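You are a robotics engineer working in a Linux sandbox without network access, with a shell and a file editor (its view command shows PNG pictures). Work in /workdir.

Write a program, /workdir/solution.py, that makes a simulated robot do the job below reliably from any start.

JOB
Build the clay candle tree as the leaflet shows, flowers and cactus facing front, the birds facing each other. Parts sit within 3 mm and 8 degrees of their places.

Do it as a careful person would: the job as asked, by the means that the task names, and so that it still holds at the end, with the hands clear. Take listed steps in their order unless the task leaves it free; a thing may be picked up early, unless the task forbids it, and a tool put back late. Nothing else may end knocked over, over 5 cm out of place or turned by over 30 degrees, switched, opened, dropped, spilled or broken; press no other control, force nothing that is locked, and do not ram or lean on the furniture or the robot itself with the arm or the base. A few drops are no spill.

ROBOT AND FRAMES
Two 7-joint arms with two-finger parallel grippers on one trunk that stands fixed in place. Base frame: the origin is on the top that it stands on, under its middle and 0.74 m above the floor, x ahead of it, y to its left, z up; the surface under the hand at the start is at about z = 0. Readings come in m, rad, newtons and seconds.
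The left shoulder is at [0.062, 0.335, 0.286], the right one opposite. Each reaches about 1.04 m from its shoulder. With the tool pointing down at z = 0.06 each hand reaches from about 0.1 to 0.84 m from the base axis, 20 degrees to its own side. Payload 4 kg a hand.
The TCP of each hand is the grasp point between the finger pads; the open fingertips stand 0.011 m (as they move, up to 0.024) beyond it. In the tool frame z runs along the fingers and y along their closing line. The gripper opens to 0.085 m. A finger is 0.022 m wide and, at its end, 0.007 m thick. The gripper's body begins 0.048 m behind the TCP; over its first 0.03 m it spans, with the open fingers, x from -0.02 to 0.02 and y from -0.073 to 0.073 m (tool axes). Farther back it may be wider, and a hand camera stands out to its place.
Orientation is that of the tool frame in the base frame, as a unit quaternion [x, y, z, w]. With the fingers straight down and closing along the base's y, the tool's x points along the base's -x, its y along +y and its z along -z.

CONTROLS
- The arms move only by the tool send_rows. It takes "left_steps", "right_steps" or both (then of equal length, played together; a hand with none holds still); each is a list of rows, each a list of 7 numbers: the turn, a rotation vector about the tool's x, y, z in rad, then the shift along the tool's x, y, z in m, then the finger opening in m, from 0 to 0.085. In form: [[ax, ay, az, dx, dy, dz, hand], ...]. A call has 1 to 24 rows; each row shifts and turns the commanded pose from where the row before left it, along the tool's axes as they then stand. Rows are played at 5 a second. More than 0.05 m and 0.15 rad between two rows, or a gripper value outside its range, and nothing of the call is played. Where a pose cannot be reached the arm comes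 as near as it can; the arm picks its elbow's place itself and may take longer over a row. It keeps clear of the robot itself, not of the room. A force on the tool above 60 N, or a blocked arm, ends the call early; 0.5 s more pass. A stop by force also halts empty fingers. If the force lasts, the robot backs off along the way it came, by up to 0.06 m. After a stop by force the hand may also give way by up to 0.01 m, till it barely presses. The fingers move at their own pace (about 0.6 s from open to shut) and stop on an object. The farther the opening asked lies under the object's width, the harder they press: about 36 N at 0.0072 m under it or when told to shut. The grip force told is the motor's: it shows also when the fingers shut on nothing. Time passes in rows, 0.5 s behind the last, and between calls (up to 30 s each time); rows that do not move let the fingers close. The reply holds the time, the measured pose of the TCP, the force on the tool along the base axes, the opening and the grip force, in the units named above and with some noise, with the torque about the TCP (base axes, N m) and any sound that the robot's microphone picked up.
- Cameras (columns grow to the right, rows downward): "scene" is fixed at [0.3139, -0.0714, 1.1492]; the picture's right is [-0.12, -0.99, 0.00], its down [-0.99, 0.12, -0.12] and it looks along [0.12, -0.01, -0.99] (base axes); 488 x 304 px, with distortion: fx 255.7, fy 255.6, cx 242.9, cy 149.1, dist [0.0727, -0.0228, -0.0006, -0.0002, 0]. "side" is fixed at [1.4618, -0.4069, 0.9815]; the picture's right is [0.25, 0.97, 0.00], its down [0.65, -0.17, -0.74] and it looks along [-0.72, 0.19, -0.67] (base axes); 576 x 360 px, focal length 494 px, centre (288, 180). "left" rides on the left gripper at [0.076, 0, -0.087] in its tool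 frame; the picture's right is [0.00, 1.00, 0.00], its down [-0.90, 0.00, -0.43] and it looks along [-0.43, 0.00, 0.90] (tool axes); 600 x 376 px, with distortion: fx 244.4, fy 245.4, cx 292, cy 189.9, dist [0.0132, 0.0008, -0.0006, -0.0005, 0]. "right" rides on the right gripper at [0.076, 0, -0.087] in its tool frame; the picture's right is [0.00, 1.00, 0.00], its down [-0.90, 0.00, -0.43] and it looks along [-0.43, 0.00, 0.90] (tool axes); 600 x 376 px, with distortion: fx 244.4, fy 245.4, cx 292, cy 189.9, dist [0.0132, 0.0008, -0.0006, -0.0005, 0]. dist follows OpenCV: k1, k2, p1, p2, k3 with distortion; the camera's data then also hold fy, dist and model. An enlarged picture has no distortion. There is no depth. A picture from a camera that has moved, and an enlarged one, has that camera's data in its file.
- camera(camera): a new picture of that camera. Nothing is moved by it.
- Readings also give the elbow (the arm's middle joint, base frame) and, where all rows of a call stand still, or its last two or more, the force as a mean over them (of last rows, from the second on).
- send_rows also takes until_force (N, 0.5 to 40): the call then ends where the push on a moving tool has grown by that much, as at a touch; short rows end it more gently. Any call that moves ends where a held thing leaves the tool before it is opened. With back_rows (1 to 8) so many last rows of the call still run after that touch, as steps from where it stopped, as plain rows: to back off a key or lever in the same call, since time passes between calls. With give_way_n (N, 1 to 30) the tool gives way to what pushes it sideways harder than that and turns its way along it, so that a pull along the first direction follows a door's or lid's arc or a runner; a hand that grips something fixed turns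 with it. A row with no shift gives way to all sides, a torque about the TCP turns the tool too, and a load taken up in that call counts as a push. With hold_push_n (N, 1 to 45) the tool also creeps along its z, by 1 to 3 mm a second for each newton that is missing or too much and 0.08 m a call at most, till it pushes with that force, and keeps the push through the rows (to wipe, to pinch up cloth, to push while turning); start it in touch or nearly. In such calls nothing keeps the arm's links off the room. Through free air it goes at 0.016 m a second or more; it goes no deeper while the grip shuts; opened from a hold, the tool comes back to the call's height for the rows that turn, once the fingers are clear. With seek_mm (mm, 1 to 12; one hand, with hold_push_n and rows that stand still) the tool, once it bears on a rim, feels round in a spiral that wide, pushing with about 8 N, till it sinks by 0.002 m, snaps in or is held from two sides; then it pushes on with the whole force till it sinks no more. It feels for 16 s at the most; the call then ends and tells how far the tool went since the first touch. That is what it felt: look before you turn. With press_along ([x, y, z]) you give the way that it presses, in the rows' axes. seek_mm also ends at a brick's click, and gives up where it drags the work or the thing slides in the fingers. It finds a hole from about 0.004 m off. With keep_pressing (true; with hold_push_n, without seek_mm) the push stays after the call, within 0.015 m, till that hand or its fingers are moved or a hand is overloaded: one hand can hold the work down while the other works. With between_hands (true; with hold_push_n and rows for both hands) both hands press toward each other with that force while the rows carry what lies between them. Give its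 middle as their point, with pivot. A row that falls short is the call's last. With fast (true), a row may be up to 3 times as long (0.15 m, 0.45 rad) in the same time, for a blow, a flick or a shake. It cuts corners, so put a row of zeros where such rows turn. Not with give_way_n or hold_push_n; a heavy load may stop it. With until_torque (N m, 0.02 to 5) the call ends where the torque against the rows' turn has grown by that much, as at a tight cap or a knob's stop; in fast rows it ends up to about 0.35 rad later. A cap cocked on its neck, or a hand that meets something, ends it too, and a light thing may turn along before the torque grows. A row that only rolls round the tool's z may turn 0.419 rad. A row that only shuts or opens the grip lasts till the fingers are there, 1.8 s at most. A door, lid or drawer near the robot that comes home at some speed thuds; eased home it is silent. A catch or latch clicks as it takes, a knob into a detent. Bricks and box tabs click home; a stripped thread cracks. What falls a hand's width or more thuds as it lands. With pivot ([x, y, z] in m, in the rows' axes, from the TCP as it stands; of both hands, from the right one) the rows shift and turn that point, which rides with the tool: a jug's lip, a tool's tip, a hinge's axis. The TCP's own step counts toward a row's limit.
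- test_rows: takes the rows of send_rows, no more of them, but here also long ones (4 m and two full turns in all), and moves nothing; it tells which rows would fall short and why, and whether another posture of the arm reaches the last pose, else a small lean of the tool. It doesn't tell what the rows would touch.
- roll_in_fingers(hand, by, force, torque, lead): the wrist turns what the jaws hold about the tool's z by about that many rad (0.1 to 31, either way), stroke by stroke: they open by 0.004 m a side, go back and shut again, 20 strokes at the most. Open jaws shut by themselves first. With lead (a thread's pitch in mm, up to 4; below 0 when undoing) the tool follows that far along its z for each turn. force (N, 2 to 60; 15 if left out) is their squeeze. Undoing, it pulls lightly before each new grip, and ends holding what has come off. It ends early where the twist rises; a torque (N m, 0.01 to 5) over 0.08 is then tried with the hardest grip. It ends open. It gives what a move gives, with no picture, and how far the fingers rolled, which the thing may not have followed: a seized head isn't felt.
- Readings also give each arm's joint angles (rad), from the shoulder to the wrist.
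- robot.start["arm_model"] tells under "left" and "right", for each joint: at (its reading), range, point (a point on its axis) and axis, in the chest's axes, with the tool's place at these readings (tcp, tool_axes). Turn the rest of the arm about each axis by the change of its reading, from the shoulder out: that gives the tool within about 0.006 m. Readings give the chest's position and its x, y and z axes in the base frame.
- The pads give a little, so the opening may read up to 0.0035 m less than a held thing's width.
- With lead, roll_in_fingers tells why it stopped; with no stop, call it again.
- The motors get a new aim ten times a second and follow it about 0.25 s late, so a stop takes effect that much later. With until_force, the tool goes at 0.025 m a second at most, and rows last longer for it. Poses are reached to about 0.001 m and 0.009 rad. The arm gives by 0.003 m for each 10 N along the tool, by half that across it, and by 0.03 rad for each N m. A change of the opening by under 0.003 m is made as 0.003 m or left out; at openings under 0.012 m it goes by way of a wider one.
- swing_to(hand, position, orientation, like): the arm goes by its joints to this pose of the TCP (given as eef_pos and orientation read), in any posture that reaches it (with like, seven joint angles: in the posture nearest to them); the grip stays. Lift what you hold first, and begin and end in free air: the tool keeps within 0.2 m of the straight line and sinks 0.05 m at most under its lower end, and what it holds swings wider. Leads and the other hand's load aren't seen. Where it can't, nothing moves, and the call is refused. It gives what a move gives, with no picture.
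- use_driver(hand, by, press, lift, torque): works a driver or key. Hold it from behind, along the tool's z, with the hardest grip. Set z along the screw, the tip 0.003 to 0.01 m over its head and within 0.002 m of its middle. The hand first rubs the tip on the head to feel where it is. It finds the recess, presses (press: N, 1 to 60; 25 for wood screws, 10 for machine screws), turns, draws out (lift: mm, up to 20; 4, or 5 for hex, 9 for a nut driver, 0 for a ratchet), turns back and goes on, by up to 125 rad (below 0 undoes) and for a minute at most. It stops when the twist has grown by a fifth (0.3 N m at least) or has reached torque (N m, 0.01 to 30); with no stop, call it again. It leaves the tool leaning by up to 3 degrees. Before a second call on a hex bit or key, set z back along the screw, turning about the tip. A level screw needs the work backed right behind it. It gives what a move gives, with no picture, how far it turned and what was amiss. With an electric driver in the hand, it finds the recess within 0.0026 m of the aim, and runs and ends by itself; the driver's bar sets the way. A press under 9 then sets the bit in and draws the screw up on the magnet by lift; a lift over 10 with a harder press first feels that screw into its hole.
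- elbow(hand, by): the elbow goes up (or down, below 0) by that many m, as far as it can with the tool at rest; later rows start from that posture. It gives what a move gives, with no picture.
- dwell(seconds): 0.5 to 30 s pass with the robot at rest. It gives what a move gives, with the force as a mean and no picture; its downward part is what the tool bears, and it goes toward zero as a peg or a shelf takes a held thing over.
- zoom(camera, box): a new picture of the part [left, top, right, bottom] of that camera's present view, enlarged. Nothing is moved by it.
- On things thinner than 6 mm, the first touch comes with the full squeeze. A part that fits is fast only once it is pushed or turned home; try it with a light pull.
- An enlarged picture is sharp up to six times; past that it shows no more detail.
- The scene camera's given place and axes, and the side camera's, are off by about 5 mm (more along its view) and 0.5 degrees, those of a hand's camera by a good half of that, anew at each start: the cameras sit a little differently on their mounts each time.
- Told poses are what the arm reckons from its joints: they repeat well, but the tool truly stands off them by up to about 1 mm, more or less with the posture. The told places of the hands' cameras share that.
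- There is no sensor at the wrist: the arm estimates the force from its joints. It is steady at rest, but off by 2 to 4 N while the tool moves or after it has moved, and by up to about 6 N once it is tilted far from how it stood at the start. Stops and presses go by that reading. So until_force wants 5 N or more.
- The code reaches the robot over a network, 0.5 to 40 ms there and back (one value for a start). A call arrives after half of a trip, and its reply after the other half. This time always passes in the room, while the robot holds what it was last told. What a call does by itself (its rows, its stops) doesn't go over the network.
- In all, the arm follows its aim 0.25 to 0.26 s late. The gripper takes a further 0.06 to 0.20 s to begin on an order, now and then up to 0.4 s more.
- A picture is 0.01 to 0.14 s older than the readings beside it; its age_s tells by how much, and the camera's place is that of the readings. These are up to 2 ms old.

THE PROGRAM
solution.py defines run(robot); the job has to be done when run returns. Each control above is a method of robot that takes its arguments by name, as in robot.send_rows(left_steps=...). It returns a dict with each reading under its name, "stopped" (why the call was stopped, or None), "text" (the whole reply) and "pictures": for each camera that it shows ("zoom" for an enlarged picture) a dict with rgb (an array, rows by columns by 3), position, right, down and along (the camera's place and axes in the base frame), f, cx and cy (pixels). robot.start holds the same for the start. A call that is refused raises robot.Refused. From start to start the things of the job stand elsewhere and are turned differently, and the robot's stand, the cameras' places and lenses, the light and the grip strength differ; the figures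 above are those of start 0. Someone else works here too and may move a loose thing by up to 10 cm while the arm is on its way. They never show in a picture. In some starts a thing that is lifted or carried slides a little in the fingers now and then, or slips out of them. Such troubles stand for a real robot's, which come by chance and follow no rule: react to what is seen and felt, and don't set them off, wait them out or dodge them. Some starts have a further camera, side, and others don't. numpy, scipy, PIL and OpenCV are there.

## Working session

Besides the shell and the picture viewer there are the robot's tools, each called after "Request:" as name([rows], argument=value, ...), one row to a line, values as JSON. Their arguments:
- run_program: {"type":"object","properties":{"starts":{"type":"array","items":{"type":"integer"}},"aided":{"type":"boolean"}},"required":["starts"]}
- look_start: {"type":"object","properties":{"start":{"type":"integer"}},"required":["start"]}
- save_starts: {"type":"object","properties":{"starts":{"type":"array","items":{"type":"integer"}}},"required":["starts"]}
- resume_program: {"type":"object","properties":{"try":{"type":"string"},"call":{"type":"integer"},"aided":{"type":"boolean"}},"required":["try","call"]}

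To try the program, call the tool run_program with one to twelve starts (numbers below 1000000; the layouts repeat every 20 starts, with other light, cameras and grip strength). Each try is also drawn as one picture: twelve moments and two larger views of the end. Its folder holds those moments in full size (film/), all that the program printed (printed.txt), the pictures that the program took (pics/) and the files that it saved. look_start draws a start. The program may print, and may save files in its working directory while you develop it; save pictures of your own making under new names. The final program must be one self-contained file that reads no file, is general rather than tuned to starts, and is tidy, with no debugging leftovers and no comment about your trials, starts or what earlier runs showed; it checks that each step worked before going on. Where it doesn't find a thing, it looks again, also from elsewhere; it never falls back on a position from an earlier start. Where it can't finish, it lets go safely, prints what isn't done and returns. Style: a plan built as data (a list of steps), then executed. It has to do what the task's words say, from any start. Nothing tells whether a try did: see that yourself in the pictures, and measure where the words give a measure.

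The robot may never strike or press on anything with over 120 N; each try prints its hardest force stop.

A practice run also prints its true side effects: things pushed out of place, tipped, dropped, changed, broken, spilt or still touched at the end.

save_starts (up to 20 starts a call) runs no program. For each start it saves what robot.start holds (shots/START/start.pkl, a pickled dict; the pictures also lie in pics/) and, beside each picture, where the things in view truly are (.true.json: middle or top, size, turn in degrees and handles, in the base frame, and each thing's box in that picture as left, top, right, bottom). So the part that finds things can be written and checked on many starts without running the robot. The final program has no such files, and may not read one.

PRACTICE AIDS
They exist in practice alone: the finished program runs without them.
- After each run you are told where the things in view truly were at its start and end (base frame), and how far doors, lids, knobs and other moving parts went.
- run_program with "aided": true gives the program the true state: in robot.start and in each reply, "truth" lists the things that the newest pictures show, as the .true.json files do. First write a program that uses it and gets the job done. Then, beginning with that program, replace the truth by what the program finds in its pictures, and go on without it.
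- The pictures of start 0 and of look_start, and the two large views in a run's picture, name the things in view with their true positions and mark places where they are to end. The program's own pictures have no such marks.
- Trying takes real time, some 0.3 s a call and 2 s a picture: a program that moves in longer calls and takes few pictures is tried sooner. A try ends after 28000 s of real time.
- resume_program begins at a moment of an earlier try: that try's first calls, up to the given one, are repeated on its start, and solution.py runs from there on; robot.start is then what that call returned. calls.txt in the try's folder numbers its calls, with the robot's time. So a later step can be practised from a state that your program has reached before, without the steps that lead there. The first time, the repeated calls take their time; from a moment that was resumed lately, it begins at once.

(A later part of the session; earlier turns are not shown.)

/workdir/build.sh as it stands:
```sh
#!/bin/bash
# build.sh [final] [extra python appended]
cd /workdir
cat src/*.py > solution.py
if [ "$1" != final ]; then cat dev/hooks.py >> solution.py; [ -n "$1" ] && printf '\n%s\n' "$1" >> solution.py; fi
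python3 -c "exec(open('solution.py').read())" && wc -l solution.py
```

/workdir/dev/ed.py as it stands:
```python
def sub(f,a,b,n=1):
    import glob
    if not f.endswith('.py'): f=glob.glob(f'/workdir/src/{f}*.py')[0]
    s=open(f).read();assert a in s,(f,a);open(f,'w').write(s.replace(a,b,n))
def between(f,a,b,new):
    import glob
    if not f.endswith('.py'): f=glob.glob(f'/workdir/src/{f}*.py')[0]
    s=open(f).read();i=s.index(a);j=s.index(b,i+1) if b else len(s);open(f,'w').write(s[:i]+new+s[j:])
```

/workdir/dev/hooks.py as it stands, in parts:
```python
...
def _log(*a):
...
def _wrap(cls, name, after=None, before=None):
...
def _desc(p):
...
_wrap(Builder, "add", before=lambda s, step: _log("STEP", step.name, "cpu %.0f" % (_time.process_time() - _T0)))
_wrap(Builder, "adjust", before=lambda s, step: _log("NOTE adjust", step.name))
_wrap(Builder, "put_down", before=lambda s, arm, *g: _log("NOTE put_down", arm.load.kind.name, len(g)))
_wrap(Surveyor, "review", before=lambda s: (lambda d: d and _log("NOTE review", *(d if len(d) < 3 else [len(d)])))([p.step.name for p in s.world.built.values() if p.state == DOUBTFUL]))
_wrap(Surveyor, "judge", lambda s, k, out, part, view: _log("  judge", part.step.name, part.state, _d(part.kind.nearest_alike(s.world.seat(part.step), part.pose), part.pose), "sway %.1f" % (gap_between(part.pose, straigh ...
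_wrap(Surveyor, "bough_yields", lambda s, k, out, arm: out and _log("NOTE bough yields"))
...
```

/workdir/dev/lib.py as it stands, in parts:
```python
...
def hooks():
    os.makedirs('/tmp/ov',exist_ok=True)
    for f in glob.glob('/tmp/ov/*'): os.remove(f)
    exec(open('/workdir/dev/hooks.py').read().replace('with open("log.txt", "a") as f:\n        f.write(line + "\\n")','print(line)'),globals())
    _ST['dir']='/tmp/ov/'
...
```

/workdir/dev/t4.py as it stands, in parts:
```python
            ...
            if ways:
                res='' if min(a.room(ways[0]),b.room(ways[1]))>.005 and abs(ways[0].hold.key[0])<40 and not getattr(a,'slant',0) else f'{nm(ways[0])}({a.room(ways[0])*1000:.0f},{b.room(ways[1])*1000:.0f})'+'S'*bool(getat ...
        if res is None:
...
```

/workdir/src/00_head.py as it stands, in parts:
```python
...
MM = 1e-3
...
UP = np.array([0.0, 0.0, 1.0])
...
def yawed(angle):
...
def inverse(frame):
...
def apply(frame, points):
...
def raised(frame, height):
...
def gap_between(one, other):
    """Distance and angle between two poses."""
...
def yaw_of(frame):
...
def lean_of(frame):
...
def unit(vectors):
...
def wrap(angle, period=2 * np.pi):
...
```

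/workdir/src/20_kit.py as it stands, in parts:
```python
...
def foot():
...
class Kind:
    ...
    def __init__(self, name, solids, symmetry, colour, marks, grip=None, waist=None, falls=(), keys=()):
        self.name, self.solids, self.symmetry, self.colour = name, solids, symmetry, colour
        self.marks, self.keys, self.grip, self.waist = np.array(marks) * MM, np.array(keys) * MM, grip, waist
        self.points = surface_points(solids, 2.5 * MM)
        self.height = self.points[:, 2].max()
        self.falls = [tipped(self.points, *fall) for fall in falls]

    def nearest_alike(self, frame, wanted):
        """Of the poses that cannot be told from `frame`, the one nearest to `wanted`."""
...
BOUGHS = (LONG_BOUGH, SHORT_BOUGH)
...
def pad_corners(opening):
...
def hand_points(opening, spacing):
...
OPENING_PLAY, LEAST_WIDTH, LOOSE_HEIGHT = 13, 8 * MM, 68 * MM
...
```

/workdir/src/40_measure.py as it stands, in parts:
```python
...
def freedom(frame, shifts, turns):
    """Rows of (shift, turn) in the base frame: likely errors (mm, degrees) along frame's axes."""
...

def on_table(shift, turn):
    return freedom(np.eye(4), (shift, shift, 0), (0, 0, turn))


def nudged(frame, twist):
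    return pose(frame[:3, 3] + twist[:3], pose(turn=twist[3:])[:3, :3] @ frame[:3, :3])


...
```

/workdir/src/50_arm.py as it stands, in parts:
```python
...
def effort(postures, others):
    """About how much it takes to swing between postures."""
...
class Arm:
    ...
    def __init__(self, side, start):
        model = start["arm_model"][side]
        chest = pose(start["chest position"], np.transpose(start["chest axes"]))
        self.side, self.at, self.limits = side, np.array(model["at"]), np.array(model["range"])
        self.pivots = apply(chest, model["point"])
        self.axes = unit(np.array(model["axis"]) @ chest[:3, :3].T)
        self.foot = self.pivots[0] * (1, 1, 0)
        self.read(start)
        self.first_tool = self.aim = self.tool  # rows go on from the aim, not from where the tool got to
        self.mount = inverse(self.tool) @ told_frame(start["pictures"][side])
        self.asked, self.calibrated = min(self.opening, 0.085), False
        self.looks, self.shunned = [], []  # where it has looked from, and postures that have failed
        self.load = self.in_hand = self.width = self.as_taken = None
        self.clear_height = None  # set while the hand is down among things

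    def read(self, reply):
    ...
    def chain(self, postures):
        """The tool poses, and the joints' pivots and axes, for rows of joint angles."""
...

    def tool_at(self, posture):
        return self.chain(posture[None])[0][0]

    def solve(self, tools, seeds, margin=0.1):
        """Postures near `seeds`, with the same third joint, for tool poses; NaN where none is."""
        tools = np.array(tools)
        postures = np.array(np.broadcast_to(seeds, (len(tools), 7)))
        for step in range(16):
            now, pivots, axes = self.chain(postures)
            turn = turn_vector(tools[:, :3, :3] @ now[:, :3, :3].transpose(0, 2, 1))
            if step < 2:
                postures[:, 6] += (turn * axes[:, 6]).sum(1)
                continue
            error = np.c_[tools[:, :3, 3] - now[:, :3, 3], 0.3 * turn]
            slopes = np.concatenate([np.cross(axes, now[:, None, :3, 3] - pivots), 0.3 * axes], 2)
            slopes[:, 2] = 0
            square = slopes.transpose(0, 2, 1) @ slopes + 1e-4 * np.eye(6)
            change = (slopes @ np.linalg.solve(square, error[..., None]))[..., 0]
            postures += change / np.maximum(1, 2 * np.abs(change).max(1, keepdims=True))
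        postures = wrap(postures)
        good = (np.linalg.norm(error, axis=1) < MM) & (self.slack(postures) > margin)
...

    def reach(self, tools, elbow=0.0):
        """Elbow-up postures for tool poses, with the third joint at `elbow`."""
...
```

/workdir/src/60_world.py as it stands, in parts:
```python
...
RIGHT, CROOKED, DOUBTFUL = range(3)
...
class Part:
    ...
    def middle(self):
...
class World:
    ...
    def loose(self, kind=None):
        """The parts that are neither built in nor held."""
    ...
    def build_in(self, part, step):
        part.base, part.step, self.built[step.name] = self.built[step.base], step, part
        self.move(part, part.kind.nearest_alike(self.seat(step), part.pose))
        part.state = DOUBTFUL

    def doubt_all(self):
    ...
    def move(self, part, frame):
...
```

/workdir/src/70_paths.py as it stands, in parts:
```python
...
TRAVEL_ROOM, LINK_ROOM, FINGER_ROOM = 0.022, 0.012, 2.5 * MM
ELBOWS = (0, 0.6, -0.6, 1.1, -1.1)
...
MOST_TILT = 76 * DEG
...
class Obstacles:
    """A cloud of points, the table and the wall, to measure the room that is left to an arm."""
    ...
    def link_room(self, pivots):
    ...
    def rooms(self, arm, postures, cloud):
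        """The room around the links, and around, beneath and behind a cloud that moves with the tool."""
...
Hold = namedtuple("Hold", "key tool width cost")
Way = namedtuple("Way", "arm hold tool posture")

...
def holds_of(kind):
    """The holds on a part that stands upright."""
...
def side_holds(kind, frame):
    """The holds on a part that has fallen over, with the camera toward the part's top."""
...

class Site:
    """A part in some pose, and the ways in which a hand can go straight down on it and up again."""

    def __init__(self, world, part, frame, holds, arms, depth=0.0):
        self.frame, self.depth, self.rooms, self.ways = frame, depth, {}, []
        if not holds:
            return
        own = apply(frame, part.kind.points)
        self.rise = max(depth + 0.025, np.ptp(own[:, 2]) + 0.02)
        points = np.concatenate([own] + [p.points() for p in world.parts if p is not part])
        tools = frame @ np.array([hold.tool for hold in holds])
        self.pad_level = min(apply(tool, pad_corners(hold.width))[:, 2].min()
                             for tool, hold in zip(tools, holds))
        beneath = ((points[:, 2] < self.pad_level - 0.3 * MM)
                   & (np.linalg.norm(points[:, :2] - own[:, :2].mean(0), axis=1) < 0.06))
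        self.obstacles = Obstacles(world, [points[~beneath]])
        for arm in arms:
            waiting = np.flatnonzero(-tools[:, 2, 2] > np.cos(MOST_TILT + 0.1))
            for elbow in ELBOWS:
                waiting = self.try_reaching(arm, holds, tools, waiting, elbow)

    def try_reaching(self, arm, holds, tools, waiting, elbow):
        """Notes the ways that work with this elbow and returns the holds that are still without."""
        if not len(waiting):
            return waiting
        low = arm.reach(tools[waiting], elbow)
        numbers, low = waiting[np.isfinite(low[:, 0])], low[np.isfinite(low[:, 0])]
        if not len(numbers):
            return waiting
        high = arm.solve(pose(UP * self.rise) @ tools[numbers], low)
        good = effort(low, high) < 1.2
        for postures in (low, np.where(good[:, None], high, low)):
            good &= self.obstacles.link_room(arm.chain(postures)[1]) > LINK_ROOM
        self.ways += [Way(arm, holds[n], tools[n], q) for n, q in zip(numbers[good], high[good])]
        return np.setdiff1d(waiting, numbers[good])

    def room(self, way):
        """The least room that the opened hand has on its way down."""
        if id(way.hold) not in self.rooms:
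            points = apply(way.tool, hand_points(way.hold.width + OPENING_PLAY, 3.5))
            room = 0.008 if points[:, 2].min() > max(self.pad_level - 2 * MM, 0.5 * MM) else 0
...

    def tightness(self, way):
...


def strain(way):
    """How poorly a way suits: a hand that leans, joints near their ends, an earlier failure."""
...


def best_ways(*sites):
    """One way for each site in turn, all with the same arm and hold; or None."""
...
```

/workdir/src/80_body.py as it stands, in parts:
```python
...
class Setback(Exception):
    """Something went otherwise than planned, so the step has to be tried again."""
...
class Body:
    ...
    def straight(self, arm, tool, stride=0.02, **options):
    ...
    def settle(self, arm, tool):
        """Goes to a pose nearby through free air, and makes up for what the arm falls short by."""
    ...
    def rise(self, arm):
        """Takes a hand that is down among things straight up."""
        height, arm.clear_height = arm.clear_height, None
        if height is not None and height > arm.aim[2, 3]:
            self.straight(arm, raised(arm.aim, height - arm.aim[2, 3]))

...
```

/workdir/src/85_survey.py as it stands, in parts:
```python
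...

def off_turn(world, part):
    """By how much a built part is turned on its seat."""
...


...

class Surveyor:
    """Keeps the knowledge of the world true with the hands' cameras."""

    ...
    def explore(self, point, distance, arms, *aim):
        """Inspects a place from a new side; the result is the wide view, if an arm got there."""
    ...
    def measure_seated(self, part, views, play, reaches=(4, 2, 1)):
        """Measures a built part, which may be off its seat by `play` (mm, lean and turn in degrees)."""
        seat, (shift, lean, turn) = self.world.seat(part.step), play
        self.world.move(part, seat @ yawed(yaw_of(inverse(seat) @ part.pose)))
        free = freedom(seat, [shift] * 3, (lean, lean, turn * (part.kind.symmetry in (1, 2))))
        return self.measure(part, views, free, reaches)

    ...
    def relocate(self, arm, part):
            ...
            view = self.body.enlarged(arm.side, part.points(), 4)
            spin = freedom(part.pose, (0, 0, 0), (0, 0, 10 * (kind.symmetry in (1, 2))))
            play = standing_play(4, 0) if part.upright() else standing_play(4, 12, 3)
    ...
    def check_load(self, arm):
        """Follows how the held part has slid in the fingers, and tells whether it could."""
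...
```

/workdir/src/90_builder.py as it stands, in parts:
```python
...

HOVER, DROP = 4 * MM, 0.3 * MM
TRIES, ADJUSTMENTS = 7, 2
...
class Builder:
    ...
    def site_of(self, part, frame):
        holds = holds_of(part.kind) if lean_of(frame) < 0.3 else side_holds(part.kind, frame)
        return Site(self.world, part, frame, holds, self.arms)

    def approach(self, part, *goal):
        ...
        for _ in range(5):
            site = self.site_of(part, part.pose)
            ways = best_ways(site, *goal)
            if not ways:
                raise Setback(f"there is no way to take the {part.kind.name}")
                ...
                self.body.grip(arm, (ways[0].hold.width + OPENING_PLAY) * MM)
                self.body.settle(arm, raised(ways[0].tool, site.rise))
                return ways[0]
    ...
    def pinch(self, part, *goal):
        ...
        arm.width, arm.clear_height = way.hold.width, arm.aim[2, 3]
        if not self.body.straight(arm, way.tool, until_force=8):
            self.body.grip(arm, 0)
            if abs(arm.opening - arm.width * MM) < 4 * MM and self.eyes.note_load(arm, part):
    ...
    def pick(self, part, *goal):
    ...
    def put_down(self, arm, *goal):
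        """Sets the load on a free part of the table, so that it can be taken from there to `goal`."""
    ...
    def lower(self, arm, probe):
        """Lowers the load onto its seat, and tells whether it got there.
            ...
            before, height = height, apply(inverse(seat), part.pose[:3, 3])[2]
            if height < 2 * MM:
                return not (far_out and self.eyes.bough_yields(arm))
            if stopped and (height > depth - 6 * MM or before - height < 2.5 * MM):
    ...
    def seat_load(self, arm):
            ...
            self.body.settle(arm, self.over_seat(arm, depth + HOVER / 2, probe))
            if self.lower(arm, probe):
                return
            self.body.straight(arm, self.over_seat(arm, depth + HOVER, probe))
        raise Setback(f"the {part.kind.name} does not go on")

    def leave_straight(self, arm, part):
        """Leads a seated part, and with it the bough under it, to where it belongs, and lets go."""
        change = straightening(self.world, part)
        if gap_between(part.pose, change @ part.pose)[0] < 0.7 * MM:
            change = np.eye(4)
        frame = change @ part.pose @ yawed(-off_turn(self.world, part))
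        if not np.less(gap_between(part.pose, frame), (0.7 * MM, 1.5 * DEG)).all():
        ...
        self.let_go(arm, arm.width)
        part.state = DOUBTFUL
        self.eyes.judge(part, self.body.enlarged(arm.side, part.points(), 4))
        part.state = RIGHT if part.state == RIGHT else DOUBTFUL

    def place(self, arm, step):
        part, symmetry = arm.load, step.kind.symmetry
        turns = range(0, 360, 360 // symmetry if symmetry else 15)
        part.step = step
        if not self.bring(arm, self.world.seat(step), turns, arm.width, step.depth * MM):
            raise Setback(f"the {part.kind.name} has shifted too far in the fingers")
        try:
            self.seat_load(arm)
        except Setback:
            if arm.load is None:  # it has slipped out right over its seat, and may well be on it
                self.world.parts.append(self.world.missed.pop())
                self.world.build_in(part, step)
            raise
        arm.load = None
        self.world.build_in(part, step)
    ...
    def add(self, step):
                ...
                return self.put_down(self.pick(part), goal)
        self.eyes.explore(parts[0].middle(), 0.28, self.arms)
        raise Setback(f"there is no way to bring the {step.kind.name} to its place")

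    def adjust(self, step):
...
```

View /tmp/m.png

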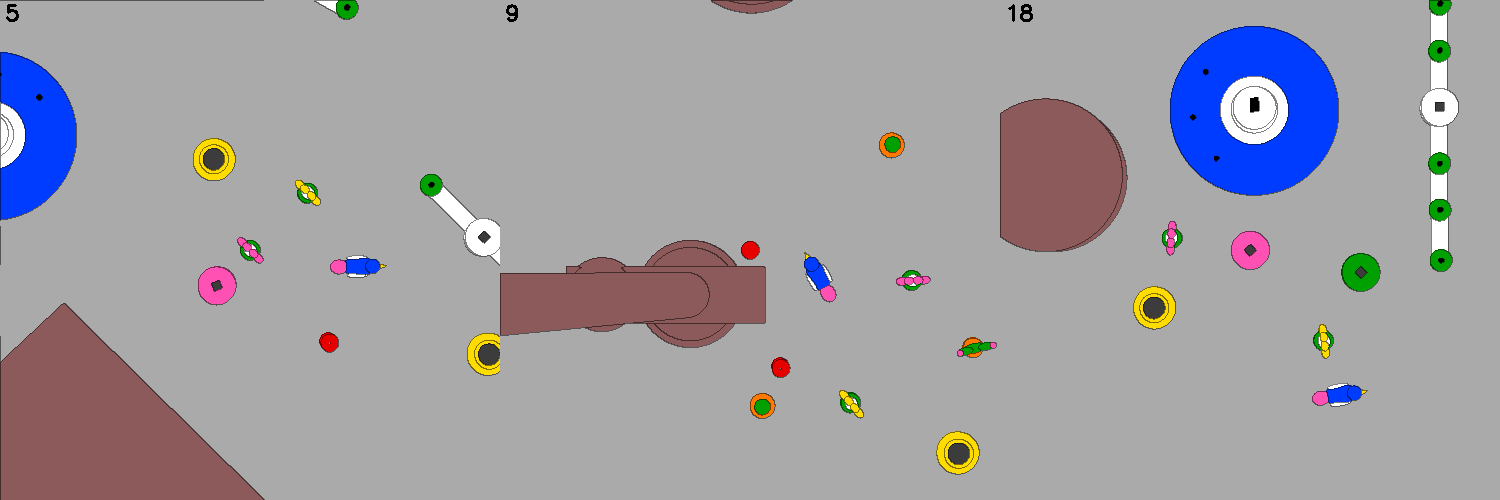

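View /workdir/shots/18/pics/000_scene.png

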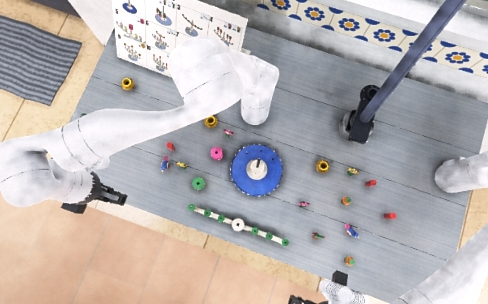

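```bash
cd /workdir/dev; cat > /tmp/p.py <<'EOF'
from ed import *
sub('70','''Way = namedtuple("Way", "arm hold tool posture")''','''
# The hand comes from `top`, where the arm has `posture`, down to `porch` and from there to `tool`.
Way = namedtuple("Way", "arm hold tool porch top posture")''')
between('70','class Site','def strain','''class Site:
    """A part in some pose, and the ways in which a hand can get to it there and away again.

    The hand comes straight down, or down beside the part by `sidestep` and then in sideways.
    """

    def __init__(self, world, part, frame, holds, arms, depth=0.0, sidestep=0.0):
        self.frame, self.depth, self.holds, self.rooms, self.ways = frame, depth, holds, {}, []
        if not holds:
            return
        self.own = apply(frame, part.kind.points)
        self.tools = frame @ np.array([hold.tool for hold in holds])
        backward = unit((0.01 * self.tools[:, :3, 0] - self.tools[:, :3, 2]) * (1, 1, 0))
        self.porches = np.array([*map(shifted, self.tools, sidestep * (backward + UP / 4))])
        self.tops = raised(self.porches, max(depth + 0.025, np.ptp(self.own[:, 2]) + 0.02))
        self.pad_level = min(apply(tool, pad_corners(hold.width))[:, 2].min()
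                             for tool, hold in zip(self.tools, holds))
        others = np.concatenate([other.points() for other in world.parts if other is not part])
        points = np.r_[self.own, others]
        beneath = ((points[:, 2] < self.pad_level - 0.3 * MM)
                   & (np.linalg.norm(points[:, :2] - self.own[:, :2].mean(0), axis=1) < 0.06))
        self.obstacles = Obstacles(world, [points[~beneath]])
        self.beside = Obstacles(world, [others]) if sidestep else None
        for arm in arms:
            waiting = np.flatnonzero(-self.tools[:, 2, 2] > np.cos(MOST_TILT + 0.1))
            for elbow in ELBOWS:
                waiting = self.try_reaching(arm, waiting, elbow)

    def try_reaching(self, arm, waiting, elbow):
        """Notes the ways that work with this elbow and returns the holds that are still without."""
        if not len(waiting):
            return waiting
        low = arm.reach(self.tools[waiting], elbow)
        numbers, low = waiting[np.isfinite(low[:, 0])], low[np.isfinite(low[:, 0])]
        if not len(numbers):
            return waiting
        high = arm.solve(self.tops[numbers], low)
        good = effort(low, high) < 1.2
        for postures in (low, np.where(good[:, None], high, low)):
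            good &= self.obstacles.link_room(arm.chain(postures)[1]) > LINK_ROOM
        self.ways += [Way(arm, self.holds[n], self.tools[n], self.porches[n], self.tops[n], posture)
                      for n, posture in zip(numbers[good], high[good])]
        return np.setdiff1d(waiting, numbers[good])

    def room(self, way):
        """The least room that the opened hand has on its way, and the part if it goes sideways."""
        if id(way.hold) not in self.rooms:
            hand = apply(way.tool, hand_points(way.hold.width + OPENING_PLAY, 3.5))
            room = 0.008 if hand[:, 2].min() > max(self.pad_level - 2 * MM, 0.5 * MM) else 0
            for one, other in ((way.tool, way.porch), (way.porch, way.top)):
                count = 1 + int(np.ceil(gap_between(one, other)[0] / 0.008))
                for shift in np.linspace(one[:3, 3], other[:3, 3], count) - way.tool[:3, 3]:
                    if room > FINGER_ROOM:
                        room = self.obstacles.room(hand + shift, room).min()
                    if room > FINGER_ROOM and self.beside:
                        room = self.beside.room(self.own + shift, room).min()
            self.rooms[id(way.hold)] = room
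        return self.rooms[id(way.hold)]

    def tightness(self, way):
        """How poorly a way suits for lack of room, of a clear view on the part, or of a way up."""
        room = self.room(way)
        if room <= FINGER_ROOM:
            return np.inf
        eye = apply(way.tool, way.arm.mount[:3, 3])
        sight = np.linspace(eye, self.frame[:3, 3], 16)[:10] + UP * self.depth
        hidden = self.obstacles.room(sight, 0.007).min() < 0.007
        hand = apply(way.top, hand_points(way.hold.width, 8))
        roofed = self.obstacles.room(hand + UP * [[[0.04]], [[0.08]], [[0.14]]], 0.008).min() < 0.008
        return (max(0.0065 - room, 0) / 0.002) ** 2 + 3 * hidden + 2 * roofed


''')
sub('50','''        self.clear_height = None  # set while the hand is down among things
''','''        self.porch = self.clear_height = None  # the way out, while the hand is down among things
''')
sub('80','''        """Takes a hand that is down among things straight up."""
        height, arm.clear_height = arm.clear_height, None
''','''        """Takes a hand that is down among things up, the way it came."""
        porch, height, arm.porch, arm.clear_height = arm.porch, arm.clear_height, None, None
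        if porch is not None:
            self.straight(arm, porch, 0.01)
''')
sub('90','''        holds = holds_of(part.kind) if lean_of(frame) < 0.3 else side_holds(part.kind, frame)
        return Site(self.world, part, frame, holds, self.arms)
''','''        """The site of a part that is to be taken: from above if that leaves room, else from the side."""
        holds = holds_of(part.kind) if lean_of(frame) < 0.3 else side_holds(part.kind, frame)
        site = Site(self.world, part, frame, holds, self.arms)
        return site if best_ways(site) else Site(self.world, part, frame, holds, self.arms, sidestep=SIDESTEP)
''')
sub('90','HOVER, DROP = 4 * MM, 0.3 * MM','HOVER, DROP, SIDESTEP = 4 * MM, 0.3 * MM, 0.06')
sub('90','''            site = self.site_of(part, part.pose)
            ways = best_ways(site, *goal)
''','''            ways = best_ways(self.site_of(part, part.pose), *goal)
''')
sub('90','self.body.settle(arm, raised(ways[0].tool, site.rise))','self.body.settle(arm, ways[0].top)')
sub('90','''        if not self.body.straight(arm, way.tool, until_force=8):
''','''        stopped = self.body.straight(arm, way.porch, until_force=8)
        if not stopped and gap_between(way.porch, way.tool)[0] > MM:
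            arm.porch, stopped = way.porch, self.body.straight(arm, way.tool, until_force=8)
        if not stopped:
''')
sub('90','''        self.eyes.explore(parts[0].middle(), 0.28, self.arms)
        raise Setback(f"there is no way to bring the {step.kind.name} to its place")
''','''        return self.make_room(part, part.pose if best_ways(goal) else seat)

    def make_room(self, part, frame):
        """Moves away the nearest loose part that stands close to a pose of this one."""
        own = cKDTree(apply(frame, part.kind.points))
        gaps = {other: own.query(other.points())[0].min() for other in self.world.loose() if other is not part}
        for other in sorted(gaps, key=gaps.get):
            if gaps[other] < 0.06 and best_ways(self.site_of(other, other.pose)):
                return self.put_down(self.pick(other))
        self.eyes.explore(part.middle(), 0.28, self.arms)
        raise Setback(f"there is no way to bring the {part.kind.name} to its place")
''')
sub('/workdir/dev/t4.py',"getattr(a,'slant',0)","a.beside",9)
sub('/workdir/dev/hooks.py','_wrap(Builder, "adjust"','''_wrap(Builder, "make_room", before=lambda s, part, f: _log("NOTE make_room", _desc(part)))
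_wrap(Builder, "adjust"''')
EOF
../py /tmp/p.py; (../py t4.py 0 5 > /tmp/a.txt 2>&1 & ../py t4.py 9 18 > /tmp/b.txt 2>&1; wait); cat /tmp/a.txt /tmp/b.txt; cd ..; sed -n '/STEP right yellow/,/STEP left pink/p' runs/013_start5/log.txt | grep -v swing | cut -c1-170 | head -70
```

```text
0 20 parts 20 s lc=r30/0(7,7)S
5 19 parts 25 s rpf=NOPICK[442.,-244.]>l0/90
9 19 parts 23 s rc=r30/0(7,6)S
18 16 parts 16 s lpf=r40/105(7,7) tb=r40/30(7,7)S
 162  315.0 STEP right yellow flower cpu 131
 165  323.5   grip r 0.033 -> 0.0331 drift [0.,0.,0.][-0.1,0.,-0.]
 167  323.5   fit yellow flower 1 agree 0.90 moved [0.5,0.1,0.1][-0.,0.,-0.1] at [498.2,-186.7,0.1] yaw 134.9 lean 0.0
 167  323.5   grip r 0.033 -> 0.0331 drift [0.,0.,0.][0.,0.,0.]
 168  325.1   straight r 5.2 err [0.,0.1,0.3] [-0.1,0.1,0.1] F [0.9,-0.5,1.1] 
 169  328.4   straight r 68.9 err [-0.4,-0.3,-0.2] [-0.2,0.2,0.1] F [1.,-2.,3.2] {'until_force': 8}
 170  329.3   grip r 0 -> 0.0199 drift [-0.1,-0.1,-0.1][-0.4,-0.1,-0.1]
 171  329.3   fit yellow flower 1 agree 0.89 moved [0.,0.3,0.1][-0.,-0.,0.2] at [498.,-186.9,0.2] yaw 135.1 lean 0.0
 172  330.8   straight r 68.7 err [0.1,0.3,0.3] [0.,-0.2,0.1] F [1.5,-2.6,-0.6] 
 175  334.4   in hand [-2.7,0.1,28.] change [0.,0.,0.1][0.1,0.,0.1] true [1.,-0.5,0.2] yaw -0.6 tilt 1 foot [-1.1,0.6,0.5] yaw -0.5 tilt 0 alike 0.56
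 176  334.4   fit foot 1 agree 0.87 moved [1.6,-0.4,0.1][0.1,0.1,-0.2] at [184.6,-130.2,0.1] yaw 173.4 lean 0.2
 176  334.4   fit long bough 1 agree 0.82 moved [-0.1,-0.1,0.1][0.1,-0.3,0.7] at [184.4,-130.1,76.2] yaw -5.8 lean 0.5
 177  336.4   straight r 51.9 err [-0.1,-0.8,-0.2] [0.2,0.1,-0.1] F [-0.9,-2.7,1.1] 
 178  336.4   in hand [-2.7,0.2,28.1] change [-0.,-0.,-0.1][-0.1,-0.,-0.1] true [0.4,-0.5,0.3] yaw 0.0 tilt 0 foot [0.6,0.,0.9] yaw -0.4 tilt 0 alike 0.58
 179  336.4   fit foot 2 agree 0.86 moved [0.,-0.1,0.3][0.,0.2,-0.] at [184.6,-130.1,0.3] yaw 173.3 lean 0.2
 179  336.4   fit long bough 2 agree 0.82 moved [-0.4,-0.1,-0.2][0.1,-0.3,-0.] at [184.,-130.,76.2] yaw -5.9 lean 0.5
 180  338.0   straight r 1.9 err [-0.,0.,0.] [0.3,0.1,-0.1] F [0.4,-2.6,0.9] 
 181  340.5   straight r 14.7 err [0.3,-0.3,-0.1] [0.3,0.1,-0.1] F [1.3,-0.8,2.3] {'until_force': 8}
 181  340.5   lowered True (0, 0, 0) height 0.2
 182  341.2   straight r 0.7 err [0.3,0.4,-0.3] [0.2,0.1,0.2] F [1.1,-0.1,1.4] {'until_force': 8}
 183  342.3   grip r 0.033 -> 0.0335 drift [-0.6,-1.,-0.3][0.,0.,0.]
 184  343.6   straight r 68.9 err [1.1,-0.6,0.8] [0.2,0.1,0.2] F [1.4,-0.8,-0.7] 
 185  343.6   fit yellow flower 1 agree 0.99 moved [-0.7,0.7,0.3][0.2,-0.5,-12.8] at [240.1,-137.3,98.] yaw 160.5 lean 0.1
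 185  343.6   judge right yellow flower 1 [-0.7,0.7,0.3][0.2,-0.5,-12.8] sway 0.0 true [0.8,0.2,-0.3] yaw 0.5 tilt 0
 185  343.6 PLACED right yellow flower true [0.8,0.2,-0.3] yaw 0.5 tilt 0 base [1.2,0.,-0.7] yaw -0.3 tilt 0
 185  343.6 NOTE review right yellow flower
 188  350.9   fit foot 1 agree 0.88 moved [-1.3,-0.1,0.][0.1,0.1,0.2] at [186.,-130.2,0.] yaw 173.5 lean 0.1
 188  350.9   fit long bough 1 agree 0.85 moved [-0.,-0.2,-0.][0.2,-0.5,-0.1] at [185.8,-130.2,76.] yaw -6.6 lean 0.6
 189  350.9   fit yellow flower 1 agree 0.98 moved [-0.,0.3,-0.1][-0.,-0.3,0.3] at [241.1,-137.,97.5] yaw 160.9 lean 0.4
 189  350.9   judge right yellow flower 1 [0.1,0.3,-0.1][-0.1,-0.3,-12.5] sway 0.1 true [-0.,0.1,0.2] yaw 0.1 tilt 0
 192  365.6   fit foot 1 agree 0.87 moved [-0.4,0.6,0.][0.1,0.1,-0.1] at [186.3,-130.8,0.] yaw 173.4 lean 0.1
 192  365.6   fit long bough 1 agree 0.92 moved [-0.,-0.6,0.3][-0.,0.1,0.2] at [186.2,-131.2,76.3] yaw -6.6 lean 0.2
 193  365.6   fit yellow flower 1 agree 0.93 moved [-0.1,-0.2,0.1][-0.3,0.,-0.7] at [241.9,-137.5,97.3] yaw 160.2 lean 0.2
 193  365.6   judge right yellow flower 1 [-0.1,-0.2,0.1][-0.3,0.1,-13.2] sway 0.0 true [-0.9,0.5,0.4] yaw 0.8 tilt 0
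 195  376.1   fit foot 1 agree 0.85 moved [0.,-0.8,0.1][0.,0.1,-0.1] at [186.4,-130.,0.1] yaw 173.3 lean 0.1
 195  376.1   fit long bough 1 agree 0.85 moved [0.1,0.,0.1][0.2,-0.1,0.2] at [186.4,-130.,76.2] yaw -6.5 lean 0.2
 196  376.1   fit yellow flower 1 agree 0.94 moved [-0.3,0.7,-0.3][0.1,-0.2,0.6] at [242.,-137.1,97.1] yaw 160.9 lean 0.1
 196  376.1   judge right yellow flower 1 [-0.1,0.8,-0.3][0.1,-0.2,-12.6] sway 0.2 true [-1.,0.2,0.6] yaw 0.1 tilt 0
 198  381.4   fit foot 1 agree 0.84 moved [0.5,-0.7,0.2][-0.1,-0.,0.1] at [186.,-129.3,0.2] yaw 173.4 lean 0.1
 198  381.4   fit long bough 1 agree 0.87 moved [-0.,-0.1,0.1][0.3,0.1,-0.1] at [185.9,-129.5,76.3] yaw -6.5 lean 0.4
 199  381.4   fit yellow flower 1 agree 0.96 moved [-0.3,0.6,-0.1][0.5,0.2,-0.1] at [241.6,-136.6,97.1] yaw 160.7 lean 0.2
 199  381.4   judge right yellow flower 1 [-0.1,0.6,-0.1][0.5,0.2,-12.7] sway 0.1 true [-0.6,-0.4,0.6] yaw 0.3 tilt 0
 199  381.4 NOTE adjust right yellow flower
 200  384.7   grip l 0.033 -> 0.0328 drift [0.,0.,0.][0.,0.,0.]
 202  384.7   fit yellow flower 1 agree 0.95 moved [-0.3,0.6,0.2][0.1,0.,-0.1] at [241.7,-137.3,97.2] yaw 160.7 lean 0.2
 202  384.7   grip l 0.033 -> 0.0328 drift [0.,0.,0.][0.,0.,0.]
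 203  386.3   straight l 0.7 err [0.4,0.1,0.] [0.,0.,-0.1] F [-0.2,0.5,-0.5] 
 204  389.6   straight l 68.7 err [0.1,0.5,-0.3] [0.1,0.1,-0.1] F [-1.5,0.1,0.1] {'until_force': 8}
 205  390.7   grip l 0 -> 0.0199 drift [-0.,0.,-0.2][0.,0.,0.]
 206  390.7   fit yellow flower 1 agree 0.96 moved [-0.3,-0.1,0.][-0.,0.,0.] at [242.1,-137.3,97.3] yaw 160.7 lean 0.2
 207  392.0   straight l 0.2 err [0.1,0.2,-0.1] [-0.,0.1,-0.2] F [-0.8,-0.1,-0.2] {'until_force': 8}
 208  392.9   grip l 0.033 -> 0.0328 drift [0.,-0.,0.1][0.,0.,0.]
 209  394.2   straight l 68.9 err [-0.1,0.5,0.2] [-0.,-0.,-0.2] F [0.3,0.1,-0.1] 
 210  394.2   fit yellow flower 1 agree 0.97 moved [-0.7,1.1,0.1][0.5,0.2,-0.3] at [242.1,-137.2,97.3] yaw 173.1 lean 0.2
 210  394.2   judge right yellow flower 0 [-0.7,1.1,0.1][0.5,0.2,-0.3] sway 0.1 true [-1.1,0.1,0.4] yaw -0.1 tilt 0
 210  394.2 NOTE review 6
 213  399.6   fit foot 1 agree 0.85 moved [0.2,0.6,0.1][0.,0.,0.3] at [185.7,-129.9,0.1] yaw 173.7 lean 0.0
 213  399.6   fit cactus 1 agree 0.93 moved [-0.2,0.1,0.1][-0.2,0.1,-0.3] at [192.6,-69.4,23.3] yaw 172.0 lean 0.2
 213  399.6   judge cactus 0 [-0.2,0.1,0.1][-0.2,0.1,-1.6] sway 0.0 true [-0.5,-0.5,-2.] yaw -0.0 tilt 0
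 213  399.6   fit pineapple 1 agree 0.93 moved [0.2,-0.1,0.][0.2,0.1,0.] at [233.3,-92.1,23.2] yaw -51.0 lean 0.3
 213  399.6   judge left pineapple 0 [0.2,-0.1,0.][0.2,0.1,-0.] sway 0.0 true [-0.3,0.2,-0.] tilt 0
 213  399.6   fit pineapple 1 agree 0.93 moved [-0.1,-0.2,-0.][-0.3,-0.2,0.] at [147.5,-82.1,23.1] yaw -126.4 lean 0.3
 213  399.6   judge right pineapple 0 [-0.1,-0.2,-0.][-0.3,-0.2,-0.] sway 0.0 true [0.4,0.1,0.1] tilt 0
 213  399.6   fit long bough 1 agree 0.89 moved [-0.2,-0.2,0.2][0.2,-0.4,-0.4] at [185.4,-130.,76.3] yaw -6.6 lean 0.5
 213  399.6   judge long bough 0 [-0.2,-0.2,0.2][0.3,-0.4,-0.3] sway 0.0 true [-0.2,-0.9,-0.8] yaw -0.4 tilt 0
 213  399.6   fit yellow flower 1 agree 0.90 moved [0.,-0.,0.1][0.2,0.3,-1.3] at [129.6,-123.6,97.] yaw -7.2 lean 0.5
 213  399.6   judge left yellow flower 0 [0.,-0.,0.1][0.2,0.3,-0.6] sway 0.3 true [0.4,-0.2,0.7] yaw 1.2 tilt 0
 213  399.6   fit yellow flower 1 agree 0.69 moved [-0.,0.1,0.1][-0.1,-0.1,4.7] at [240.9,-136.7,97.8] yaw 177.8 lean 0.5
 213  399.6   judge right yellow flower 0 [-0.,0.1,0.1][-0.1,-0.1,4.4] sway 0.3 true [0.3,-0.2,-0.1] yaw -4.8 tilt 0
 213  399.6 STEP left pink flower cpu 144
```

```bash
cd /workdir; ./py dev/tr.py 13.5 172 186 "yellow" | cut -c1-260; grep -E "judge|fit" runs/013_start3/log.txt | tail -40 | grep judge | cut -c1-130; grep -h "alike" runs/013_start*/log.txt | sed 's/.*alike //' | sort -n | head -12 | tr '\n' ' '; grep -h " fit " runs/013_start*/log.txt | awk '{for(i=1;i<=NF;i++) if($i=="agree") print $(i+1), $1, $4,$5}' | sort -n | head
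```

```text
172 send_rows  yellow clay flower cent=[0.499, -0.187, 0.094] size=[34, 20, 49] yaw=135.0 tilt=0 foot=[0.07, 0.119] | yellow clay flower cent=[0.13, -0.125, 0.122] size=[34, 20, 49] yaw=-6.0 tilt=0 foot=[0.097, 0.146]
173 swing_to  yellow clay flower cent=[0.438, -0.154, 0.168] size=[34, 20, 49] yaw=145.0 tilt=0 foot=[0.144, 0.193]
174 swing_to  yellow clay flower cent=[0.242, -0.137, 0.191] size=[34, 20, 49] yaw=173.0 tilt=1 foot=[0.166, 0.216]
177 send_rows  yellow clay flower cent=[0.24, -0.137, 0.139] size=[34, 20, 49] yaw=174.0 tilt=0 foot=[0.114, 0.164]
179 zoom right yellow clay flower cent=[0.24, -0.137, 0.139] size=[34, 20, 49] yaw=174.0 tilt=0 foot=[0.115, 0.164]
180 send_rows  yellow clay flower cent=[0.24, -0.136, 0.137] size=[34, 20, 49] yaw=174.0 tilt=0 foot=[0.113, 0.162]
181 send_rows  yellow clay flower cent=[0.24, -0.136, 0.123] size=[34, 20, 49] yaw=163.0 tilt=1 foot=[0.098, 0.148] | yellow clay flower cent=[0.13, -0.124, 0.122] size=[34, 20, 49] yaw=-6.0 tilt=0 foot=[0.097, 0.146]
182 send_rows  yellow clay flower cent=[0.24, -0.136, 0.123] size=[34, 20, 49] yaw=162.0 tilt=1 foot=[0.098, 0.148]
183 send_rows  yellow clay flower cent=[0.241, -0.137, 0.122] size=[34, 20, 49] yaw=161.0 tilt=0 foot=[0.097, 0.146]
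 454  623.4   judge right candle 0 [0.1,0.6,0.6][0.2,1.4,-0.] sway 0.0 true -
 457  632.7   judge cactus 0 [0.1,0.,0.][-0.2,0.3,0.5] sway 0.0 true [0.5,0.2,-1.8] yaw -0.8 tilt 0
 457  632.7   judge left pineapple 0 [0.1,-0.2,-0.2][0.4,0.1,-0.] sway 0.0 true [-0.8,0.1,0.3] tilt 0
 457  632.7   judge right pineapple 0 [0.1,0.2,0.1][-0.4,0.1,0.] sway 0.0 true [0.,-0.1,-0.1] tilt 0
 457  632.7   judge long bough 0 [-0.1,-0.7,0.6][-1.4,-0.,-0.6] sway 0.0 true [0.1,1.1,-1.2] yaw 0.2 tilt 0
 457  632.7   judge left yellow flower 0 [0.3,0.,-0.1][0.,0.1,0.1] sway 0.6 true [0.5,1.3,0.1] yaw 1.1 tilt 0
 457  632.7   judge right yellow flower 0 [0.1,0.1,-0.][-0.5,0.2,0.5] sway 0.6 true [0.,0.2,-0.1] yaw 0.8 tilt 0
 457  632.7   judge left pink flower 0 [0.3,-0.,-0.][0.4,0.1,2.1] sway 1.1 true [0.3,1.,0.2] yaw 0.1 tilt 0
 457  632.7   judge right pink flower 0 [-0.1,-0.2,0.1][0.5,-0.1,-1.2] sway 1.1 true [0.3,0.4,-0.3] yaw 1.4 tilt 0
 457  632.7   judge tall bead 0 [0.,-0.3,-0.1][0.1,-0.3,0.] sway 0.0 true [-0.1,0.3,-0.] yaw -0.4 tilt 0
 457  632.7   judge short bough 0 [0.1,-0.2,-0.1][-0.3,0.6,0.1] sway 0.0 true [-0.1,0.3,0.5] yaw -0.4 tilt 0
 457  632.7   judge short bead 0 [0.2,0.,-0.][0.2,0.2,-0.] sway 0.0 true [-0.1,0.2,-0.1] yaw -0.4 tilt 0
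 457  632.7   judge left bird 0 [0.,-0.1,0.][0.,-0.,-2.2] sway 0.1 true [0.2,0.8,-0.4] yaw 1.7 tilt 0
 457  632.7   judge right bird 0 [0.2,0.1,0.1][0.9,0.6,-0.6] sway 0.1 true [-1.2,-0.4,1.2] yaw 0.2 tilt 0
 457  632.7   judge top cup 0 [0.1,0.1,0.3][-0.,0.2,0.] sway 0.0 true [-0.1,-0.,-0.4] tilt 0
 457  632.7   judge left cup 0 [-0.1,0.,-0.1][-0.5,1.5,0.] sway 1.6 true -
 457  632.7   judge right cup 0 [0.1,-0.2,0.][0.4,1.7,-0.] sway 1.6 true [0.3,0.6,-0.9] tilt 0
 457  632.7   judge top candle 0 [0.3,-0.1,1.1][-0.9,0.9,0.] sway 0.0 true -
 457  632.7   judge left candle 0 [0.1,0.2,0.4][-0.6,-0.2,-0.] sway 0.0 true -
 457  632.7   judge right candle 0 [0.,0.1,0.3][-0.7,-0.3,-0.] sway 0.0 true -
0.44 0.45 0.47 0.47 0.48 0.49 0.50 0.50 0.51 0.51 0.52 0.52 0.04 260 short bough
0.10 117 long bough
0.64 25 foot 3
0.64 59 cactus 1
0.67 40 ? 3
0.67 448 foot 2
0.68 269 short bead
0.68 384 foot 2
0.69 213 yellow flower
0.71 99 pineapple 1
```

```bash
cd /workdir; sed -n '/STEP long bough/,/STEP left yellow/p' runs/013_start0/log.txt | grep -v swing | cut -c1-190 | sed -n 7,32p;  ./py dev/tr.py 13.0 120 145 "long" | cut -c1-160
```

```text
 115  192.0   grip r 0 -> 0.0381 drift [-0.2,0.5,-0.4][0.,0.,0.]
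 116  192.0   fit long bough 1 agree 0.97 moved [0.2,-0.3,0.6][0.,0.,0.2] at [514.1,-44.6,1.5] yaw 137.5 lean 0.1
 117  193.4   straight r 77.4 err [-0.1,-0.5,-0.4] [0.1,0.1,-0.1] F [0.3,2.1,-2.3] 
 120  197.0   in hand [-12.5,0.3,33.2] change [-1.,-0.,-4.9][0.,0.6,2.] true [0.4,-0.8,-1.6] yaw 0.1 tilt 0 foot [-1.2,-0.6,0.7] yaw 0.0 tilt 0 alike 0.63
 122  198.4   in hand [-12.3,0.3,32.9] change [0.1,-0.,0.3][0.,0.4,0.] true [0.9,-0.1,-2.5] yaw -0.2 tilt 1 foot [-1.2,-0.6,0.7] yaw 0.0 tilt 0 alike 0.63
 123  198.4   fit foot 1 agree 0.87 moved [-0.2,-1.3,0.5][-0.,-0.,-0.2] at [457.7,-233.6,0.5] yaw -11.3 lean 0.0
 124  200.0   straight r 21.6 err [-0.2,-0.5,-0.1] [0.1,-0.3,-0.] F [-0.4,0.8,-0.7] 
 125  200.0   in hand [-12.5,0.3,33.] change [-0.1,-0.,-0.2][-0.,-0.3,0.] true [0.3,-0.8,-1.7] yaw 0.3 tilt 1 foot [-0.6,0.6,0.6] yaw 0.3 tilt 0 alike 0.65
 126  200.0   fit foot 2 agree 0.84 moved [-0.1,0.,0.6][-0.,-0.,0.] at [457.6,-233.6,0.6] yaw -11.2 lean 0.0
 127  201.3   straight r 1.8 err [0.,-0.5,0.1] [0.2,0.,-0.] F [0.2,1.5,-1.1] 
 128  205.4   straight r 26.2 err [-0.6,0.5,1.] [0.2,0.3,-0.] F [-1.5,1.5,-0.5] {'until_force': 8}
 130  211.9   straight r 105.8 err [-1.2,0.7,1.9] [0.4,0.1,0.1] F [-1.7,4.,-0.4] {'until_force': 8}
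 131  212.6   straight r 2.4 err [-1.2,0.7,1.9] [0.4,0.1,0.1] F [-1.8,3.9,-0.7] {'until_force': 8}
 132  213.3   straight r 2.4 err [-1.2,0.7,1.9] [0.4,0.1,0.1] F [-1.7,3.9,-0.8] {'until_force': 8}
 133  214.0   straight r 2.4 err [-1.2,0.7,1.9] [0.4,0.1,0.1] F [-1.6,4.,-0.6] {'until_force': 8}
 133  214.0   lowered False (0, 0, 0) height 2.3
 134  215.9   straight r 130.8 err [0.7,-0.6,2.2] [0.2,-0.1,-0.] F [1.4,2.,-2.7] 
 135  216.6   straight r 2.4 err [0.6,-0.4,1.9] [0.2,0.,-0.] F [1.7,1.7,-2.7] 
 136  217.3   straight r 2.1 err [0.,0.3,-0.6] [-0.3,0.1,-0.] F [1.6,1.2,-1.3] 
 137  217.3   in hand [-12.5,0.3,33.] change [0.,0.,-0.][0.,0.,-0.] true [0.5,-0.8,-1.5] yaw 0.3 tilt 1 foot [-0.6,0.6,0.5] yaw 0.2 tilt 0 alike 0.64
 138  217.3   fit foot 2 agree 0.83 moved [0.,0.1,0.5][0.,-0.,-0.1] at [457.6,-233.5,0.5] yaw -11.3 lean 0.0
 139  218.7   straight r 1.5 err [0.2,0.6,-0.1] [-0.2,-0.1,0.] F [-0.5,0.9,-2.6] 
 140  222.8   straight r 25.9 err [-1.1,0.6,0.8] [-0.1,0.1,0.1] F [-2.1,4.3,0.] {'until_force': 8}
 142  229.3   straight r 105.5 err [-1.1,0.7,1.4] [-0.1,0.1,-0.] F [-2.5,3.6,1.6] {'until_force': 8}
 142  229.3   lowered True (0, 0, 5) height 1.7
 143  231.0   grip r 0.051000000000000004 -> 0.0512 drift [-0.1,0.,0.][0.,0.,0.]
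120 zoom right long bough cent=[0.459, -0.233, 0.252] size=[326, 38, 57] yaw=171.0 tilt=0 foot=[0.223, 0.281]
121 swing_to  long bough cent=[0.459, -0.233, 0.257] size=[326, 38, 57] yaw=169.0 tilt=1 foot=[0.226, 0.288]
122 zoom right long bough cent=[0.459, -0.232, 0.257] size=[326, 38, 57] yaw=169.0 tilt=1 foot=[0.226, 0.288]
124 send_rows  long bough cent=[0.458, -0.235, 0.236] size=[326, 38, 57] yaw=169.0 tilt=1 foot=[0.205, 0.267]
126 zoom right long bough cent=[0.458, -0.234, 0.236] size=[326, 38, 57] yaw=169.0 tilt=1 foot=[0.205, 0.267]
127 send_rows  long bough cent=[0.458, -0.234, 0.234] size=[326, 38, 57] yaw=169.0 tilt=1 foot=[0.203, 0.265]
128 send_rows  long bough cent=[0.457, -0.233, 0.209] size=[326, 38, 57] yaw=169.0 tilt=1 foot=[0.178, 0.241]
129 send_rows  long bough cent=[0.457, -0.233, 0.117] size=[326, 38, 57] yaw=169.0 tilt=1 foot=[0.086, 0.148]
130 send_rows  long bough cent=[0.457, -0.233, 0.105] size=[326, 38, 57] yaw=169.0 tilt=1 foot=[0.074, 0.137]
131 send_rows  long bough cent=[0.457, -0.233, 0.105] size=[326, 38, 57] yaw=169.0 tilt=1 foot=[0.074, 0.136]
134 send_rows  long bough cent=[0.459, -0.235, 0.238] size=[326, 38, 57] yaw=169.0 tilt=1 foot=[0.208, 0.269]
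135 send_rows  long bough cent=[0.459, -0.234, 0.238] size=[326, 38, 57] yaw=169.0 tilt=1 foot=[0.207, 0.269]
136 send_rows  long bough cent=[0.458, -0.234, 0.236] size=[326, 38, 57] yaw=169.0 tilt=1 foot=[0.205, 0.266]
139 send_rows  long bough cent=[0.459, -0.233, 0.234] size=[326, 38, 57] yaw=174.0 tilt=1 foot=[0.204, 0.264]
140 send_rows  long bough cent=[0.457, -0.233, 0.209] size=[326, 38, 57] yaw=174.0 tilt=1 foot=[0.178, 0.24]
141 send_rows  long bough cent=[0.457, -0.233, 0.116] size=[326, 38, 57] yaw=174.0 tilt=1 foot=[0.085, 0.147]
142 send_rows  long bough cent=[0.457, -0.233, 0.105] size=[326, 38, 57] yaw=174.0 tilt=1 foot=[0.074, 0.136]
143 send_rows  long bough cent=[0.457, -0.233, 0.104] size=[326, 38, 57] yaw=174.0 tilt=0 foot=[0.076, 0.133]
```

```bash
cd /workdir/dev; cat > /tmp/p.py <<'EOF'
from ed import *
sub('90','''            if height < 2 * MM:
''','''            if height < 4 * MM:
''')
sub('90','''            if self.lower(arm, probe):
                return
''','''            if self.lower(arm, probe):
                self.eyes.check_load(arm)
                return
''')
sub('60','''        self.move(part, part.kind.nearest_alike(self.seat(step), part.pose))
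        part.state = DOUBTFUL
''','''        part.state = DOUBTFUL
        self.reseat(part)

    def reseat(self, part):
        """Puts a built part exactly on its seat, turned as it is."""
        seat = self.seat(part.step)
        self.move(part, seat @ yawed(yaw_of(inverse(seat) @ part.pose)))

    def off_turn(self, part):
        """By how much a built part is turned on its seat, if it has a front."""
        turn = yaw_of(inverse(self.seat(part.step)) @ part.pose)
        return wrap(turn, 2 * np.pi / part.kind.symmetry) if part.kind.has_front else 0.0

    def straightening(self, part):
        """The turn about the rod that would bring the bough under a part in line with the foot."""
        bough = part.base
        return bough.pose @ yawed(-self.off_turn(bough) if bough.kind in BOUGHS else 0) @ inverse(bough.pose)
''')
sub('20','''        self.height = self.points[:, 2].max()
''','''        self.height, self.has_front = self.points[:, 2].max(), symmetry in (1, 2)
''')
between('85','def off_turn','class Surveyor','')
sub('85','''        seat, (shift, lean, turn) = self.world.seat(part.step), play
        self.world.move(part, seat @ yawed(yaw_of(inverse(seat) @ part.pose)))
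        free = freedom(seat, [shift] * 3, (lean, lean, turn * (part.kind.symmetry in (1, 2))))
''','''        shift, lean, turn = play
        self.world.reseat(part)
        free = freedom(part.pose, [shift] * 3, (lean, lean, turn * part.kind.has_front))
''')
sub('85','10 * (kind.symmetry in (1, 2))','10 * kind.has_front')
for f in ('85','90','/workdir/dev/hooks.py'):
    for a,b in (('straightening(self.world, part)','self.world.straightening(part)'),('off_turn(self.world, part)','self.world.off_turn(part)'),('straightening(s.world, part)','s.world.straightening(part)')):
        try: sub(f,a,b,9)
        except AssertionError: pass
between('40','def on_table','def nudged','')
between('50','    def tool_at','    def solve','')
EOF
../py /tmp/p.py; cd ..; ./build.sh; ./py dev/lint.py
```

```text
2364 solution.py
undefined []
unused ['run']
unread attrs ['force']
unknown attrs ['astype']
long 3 lines 2186
```

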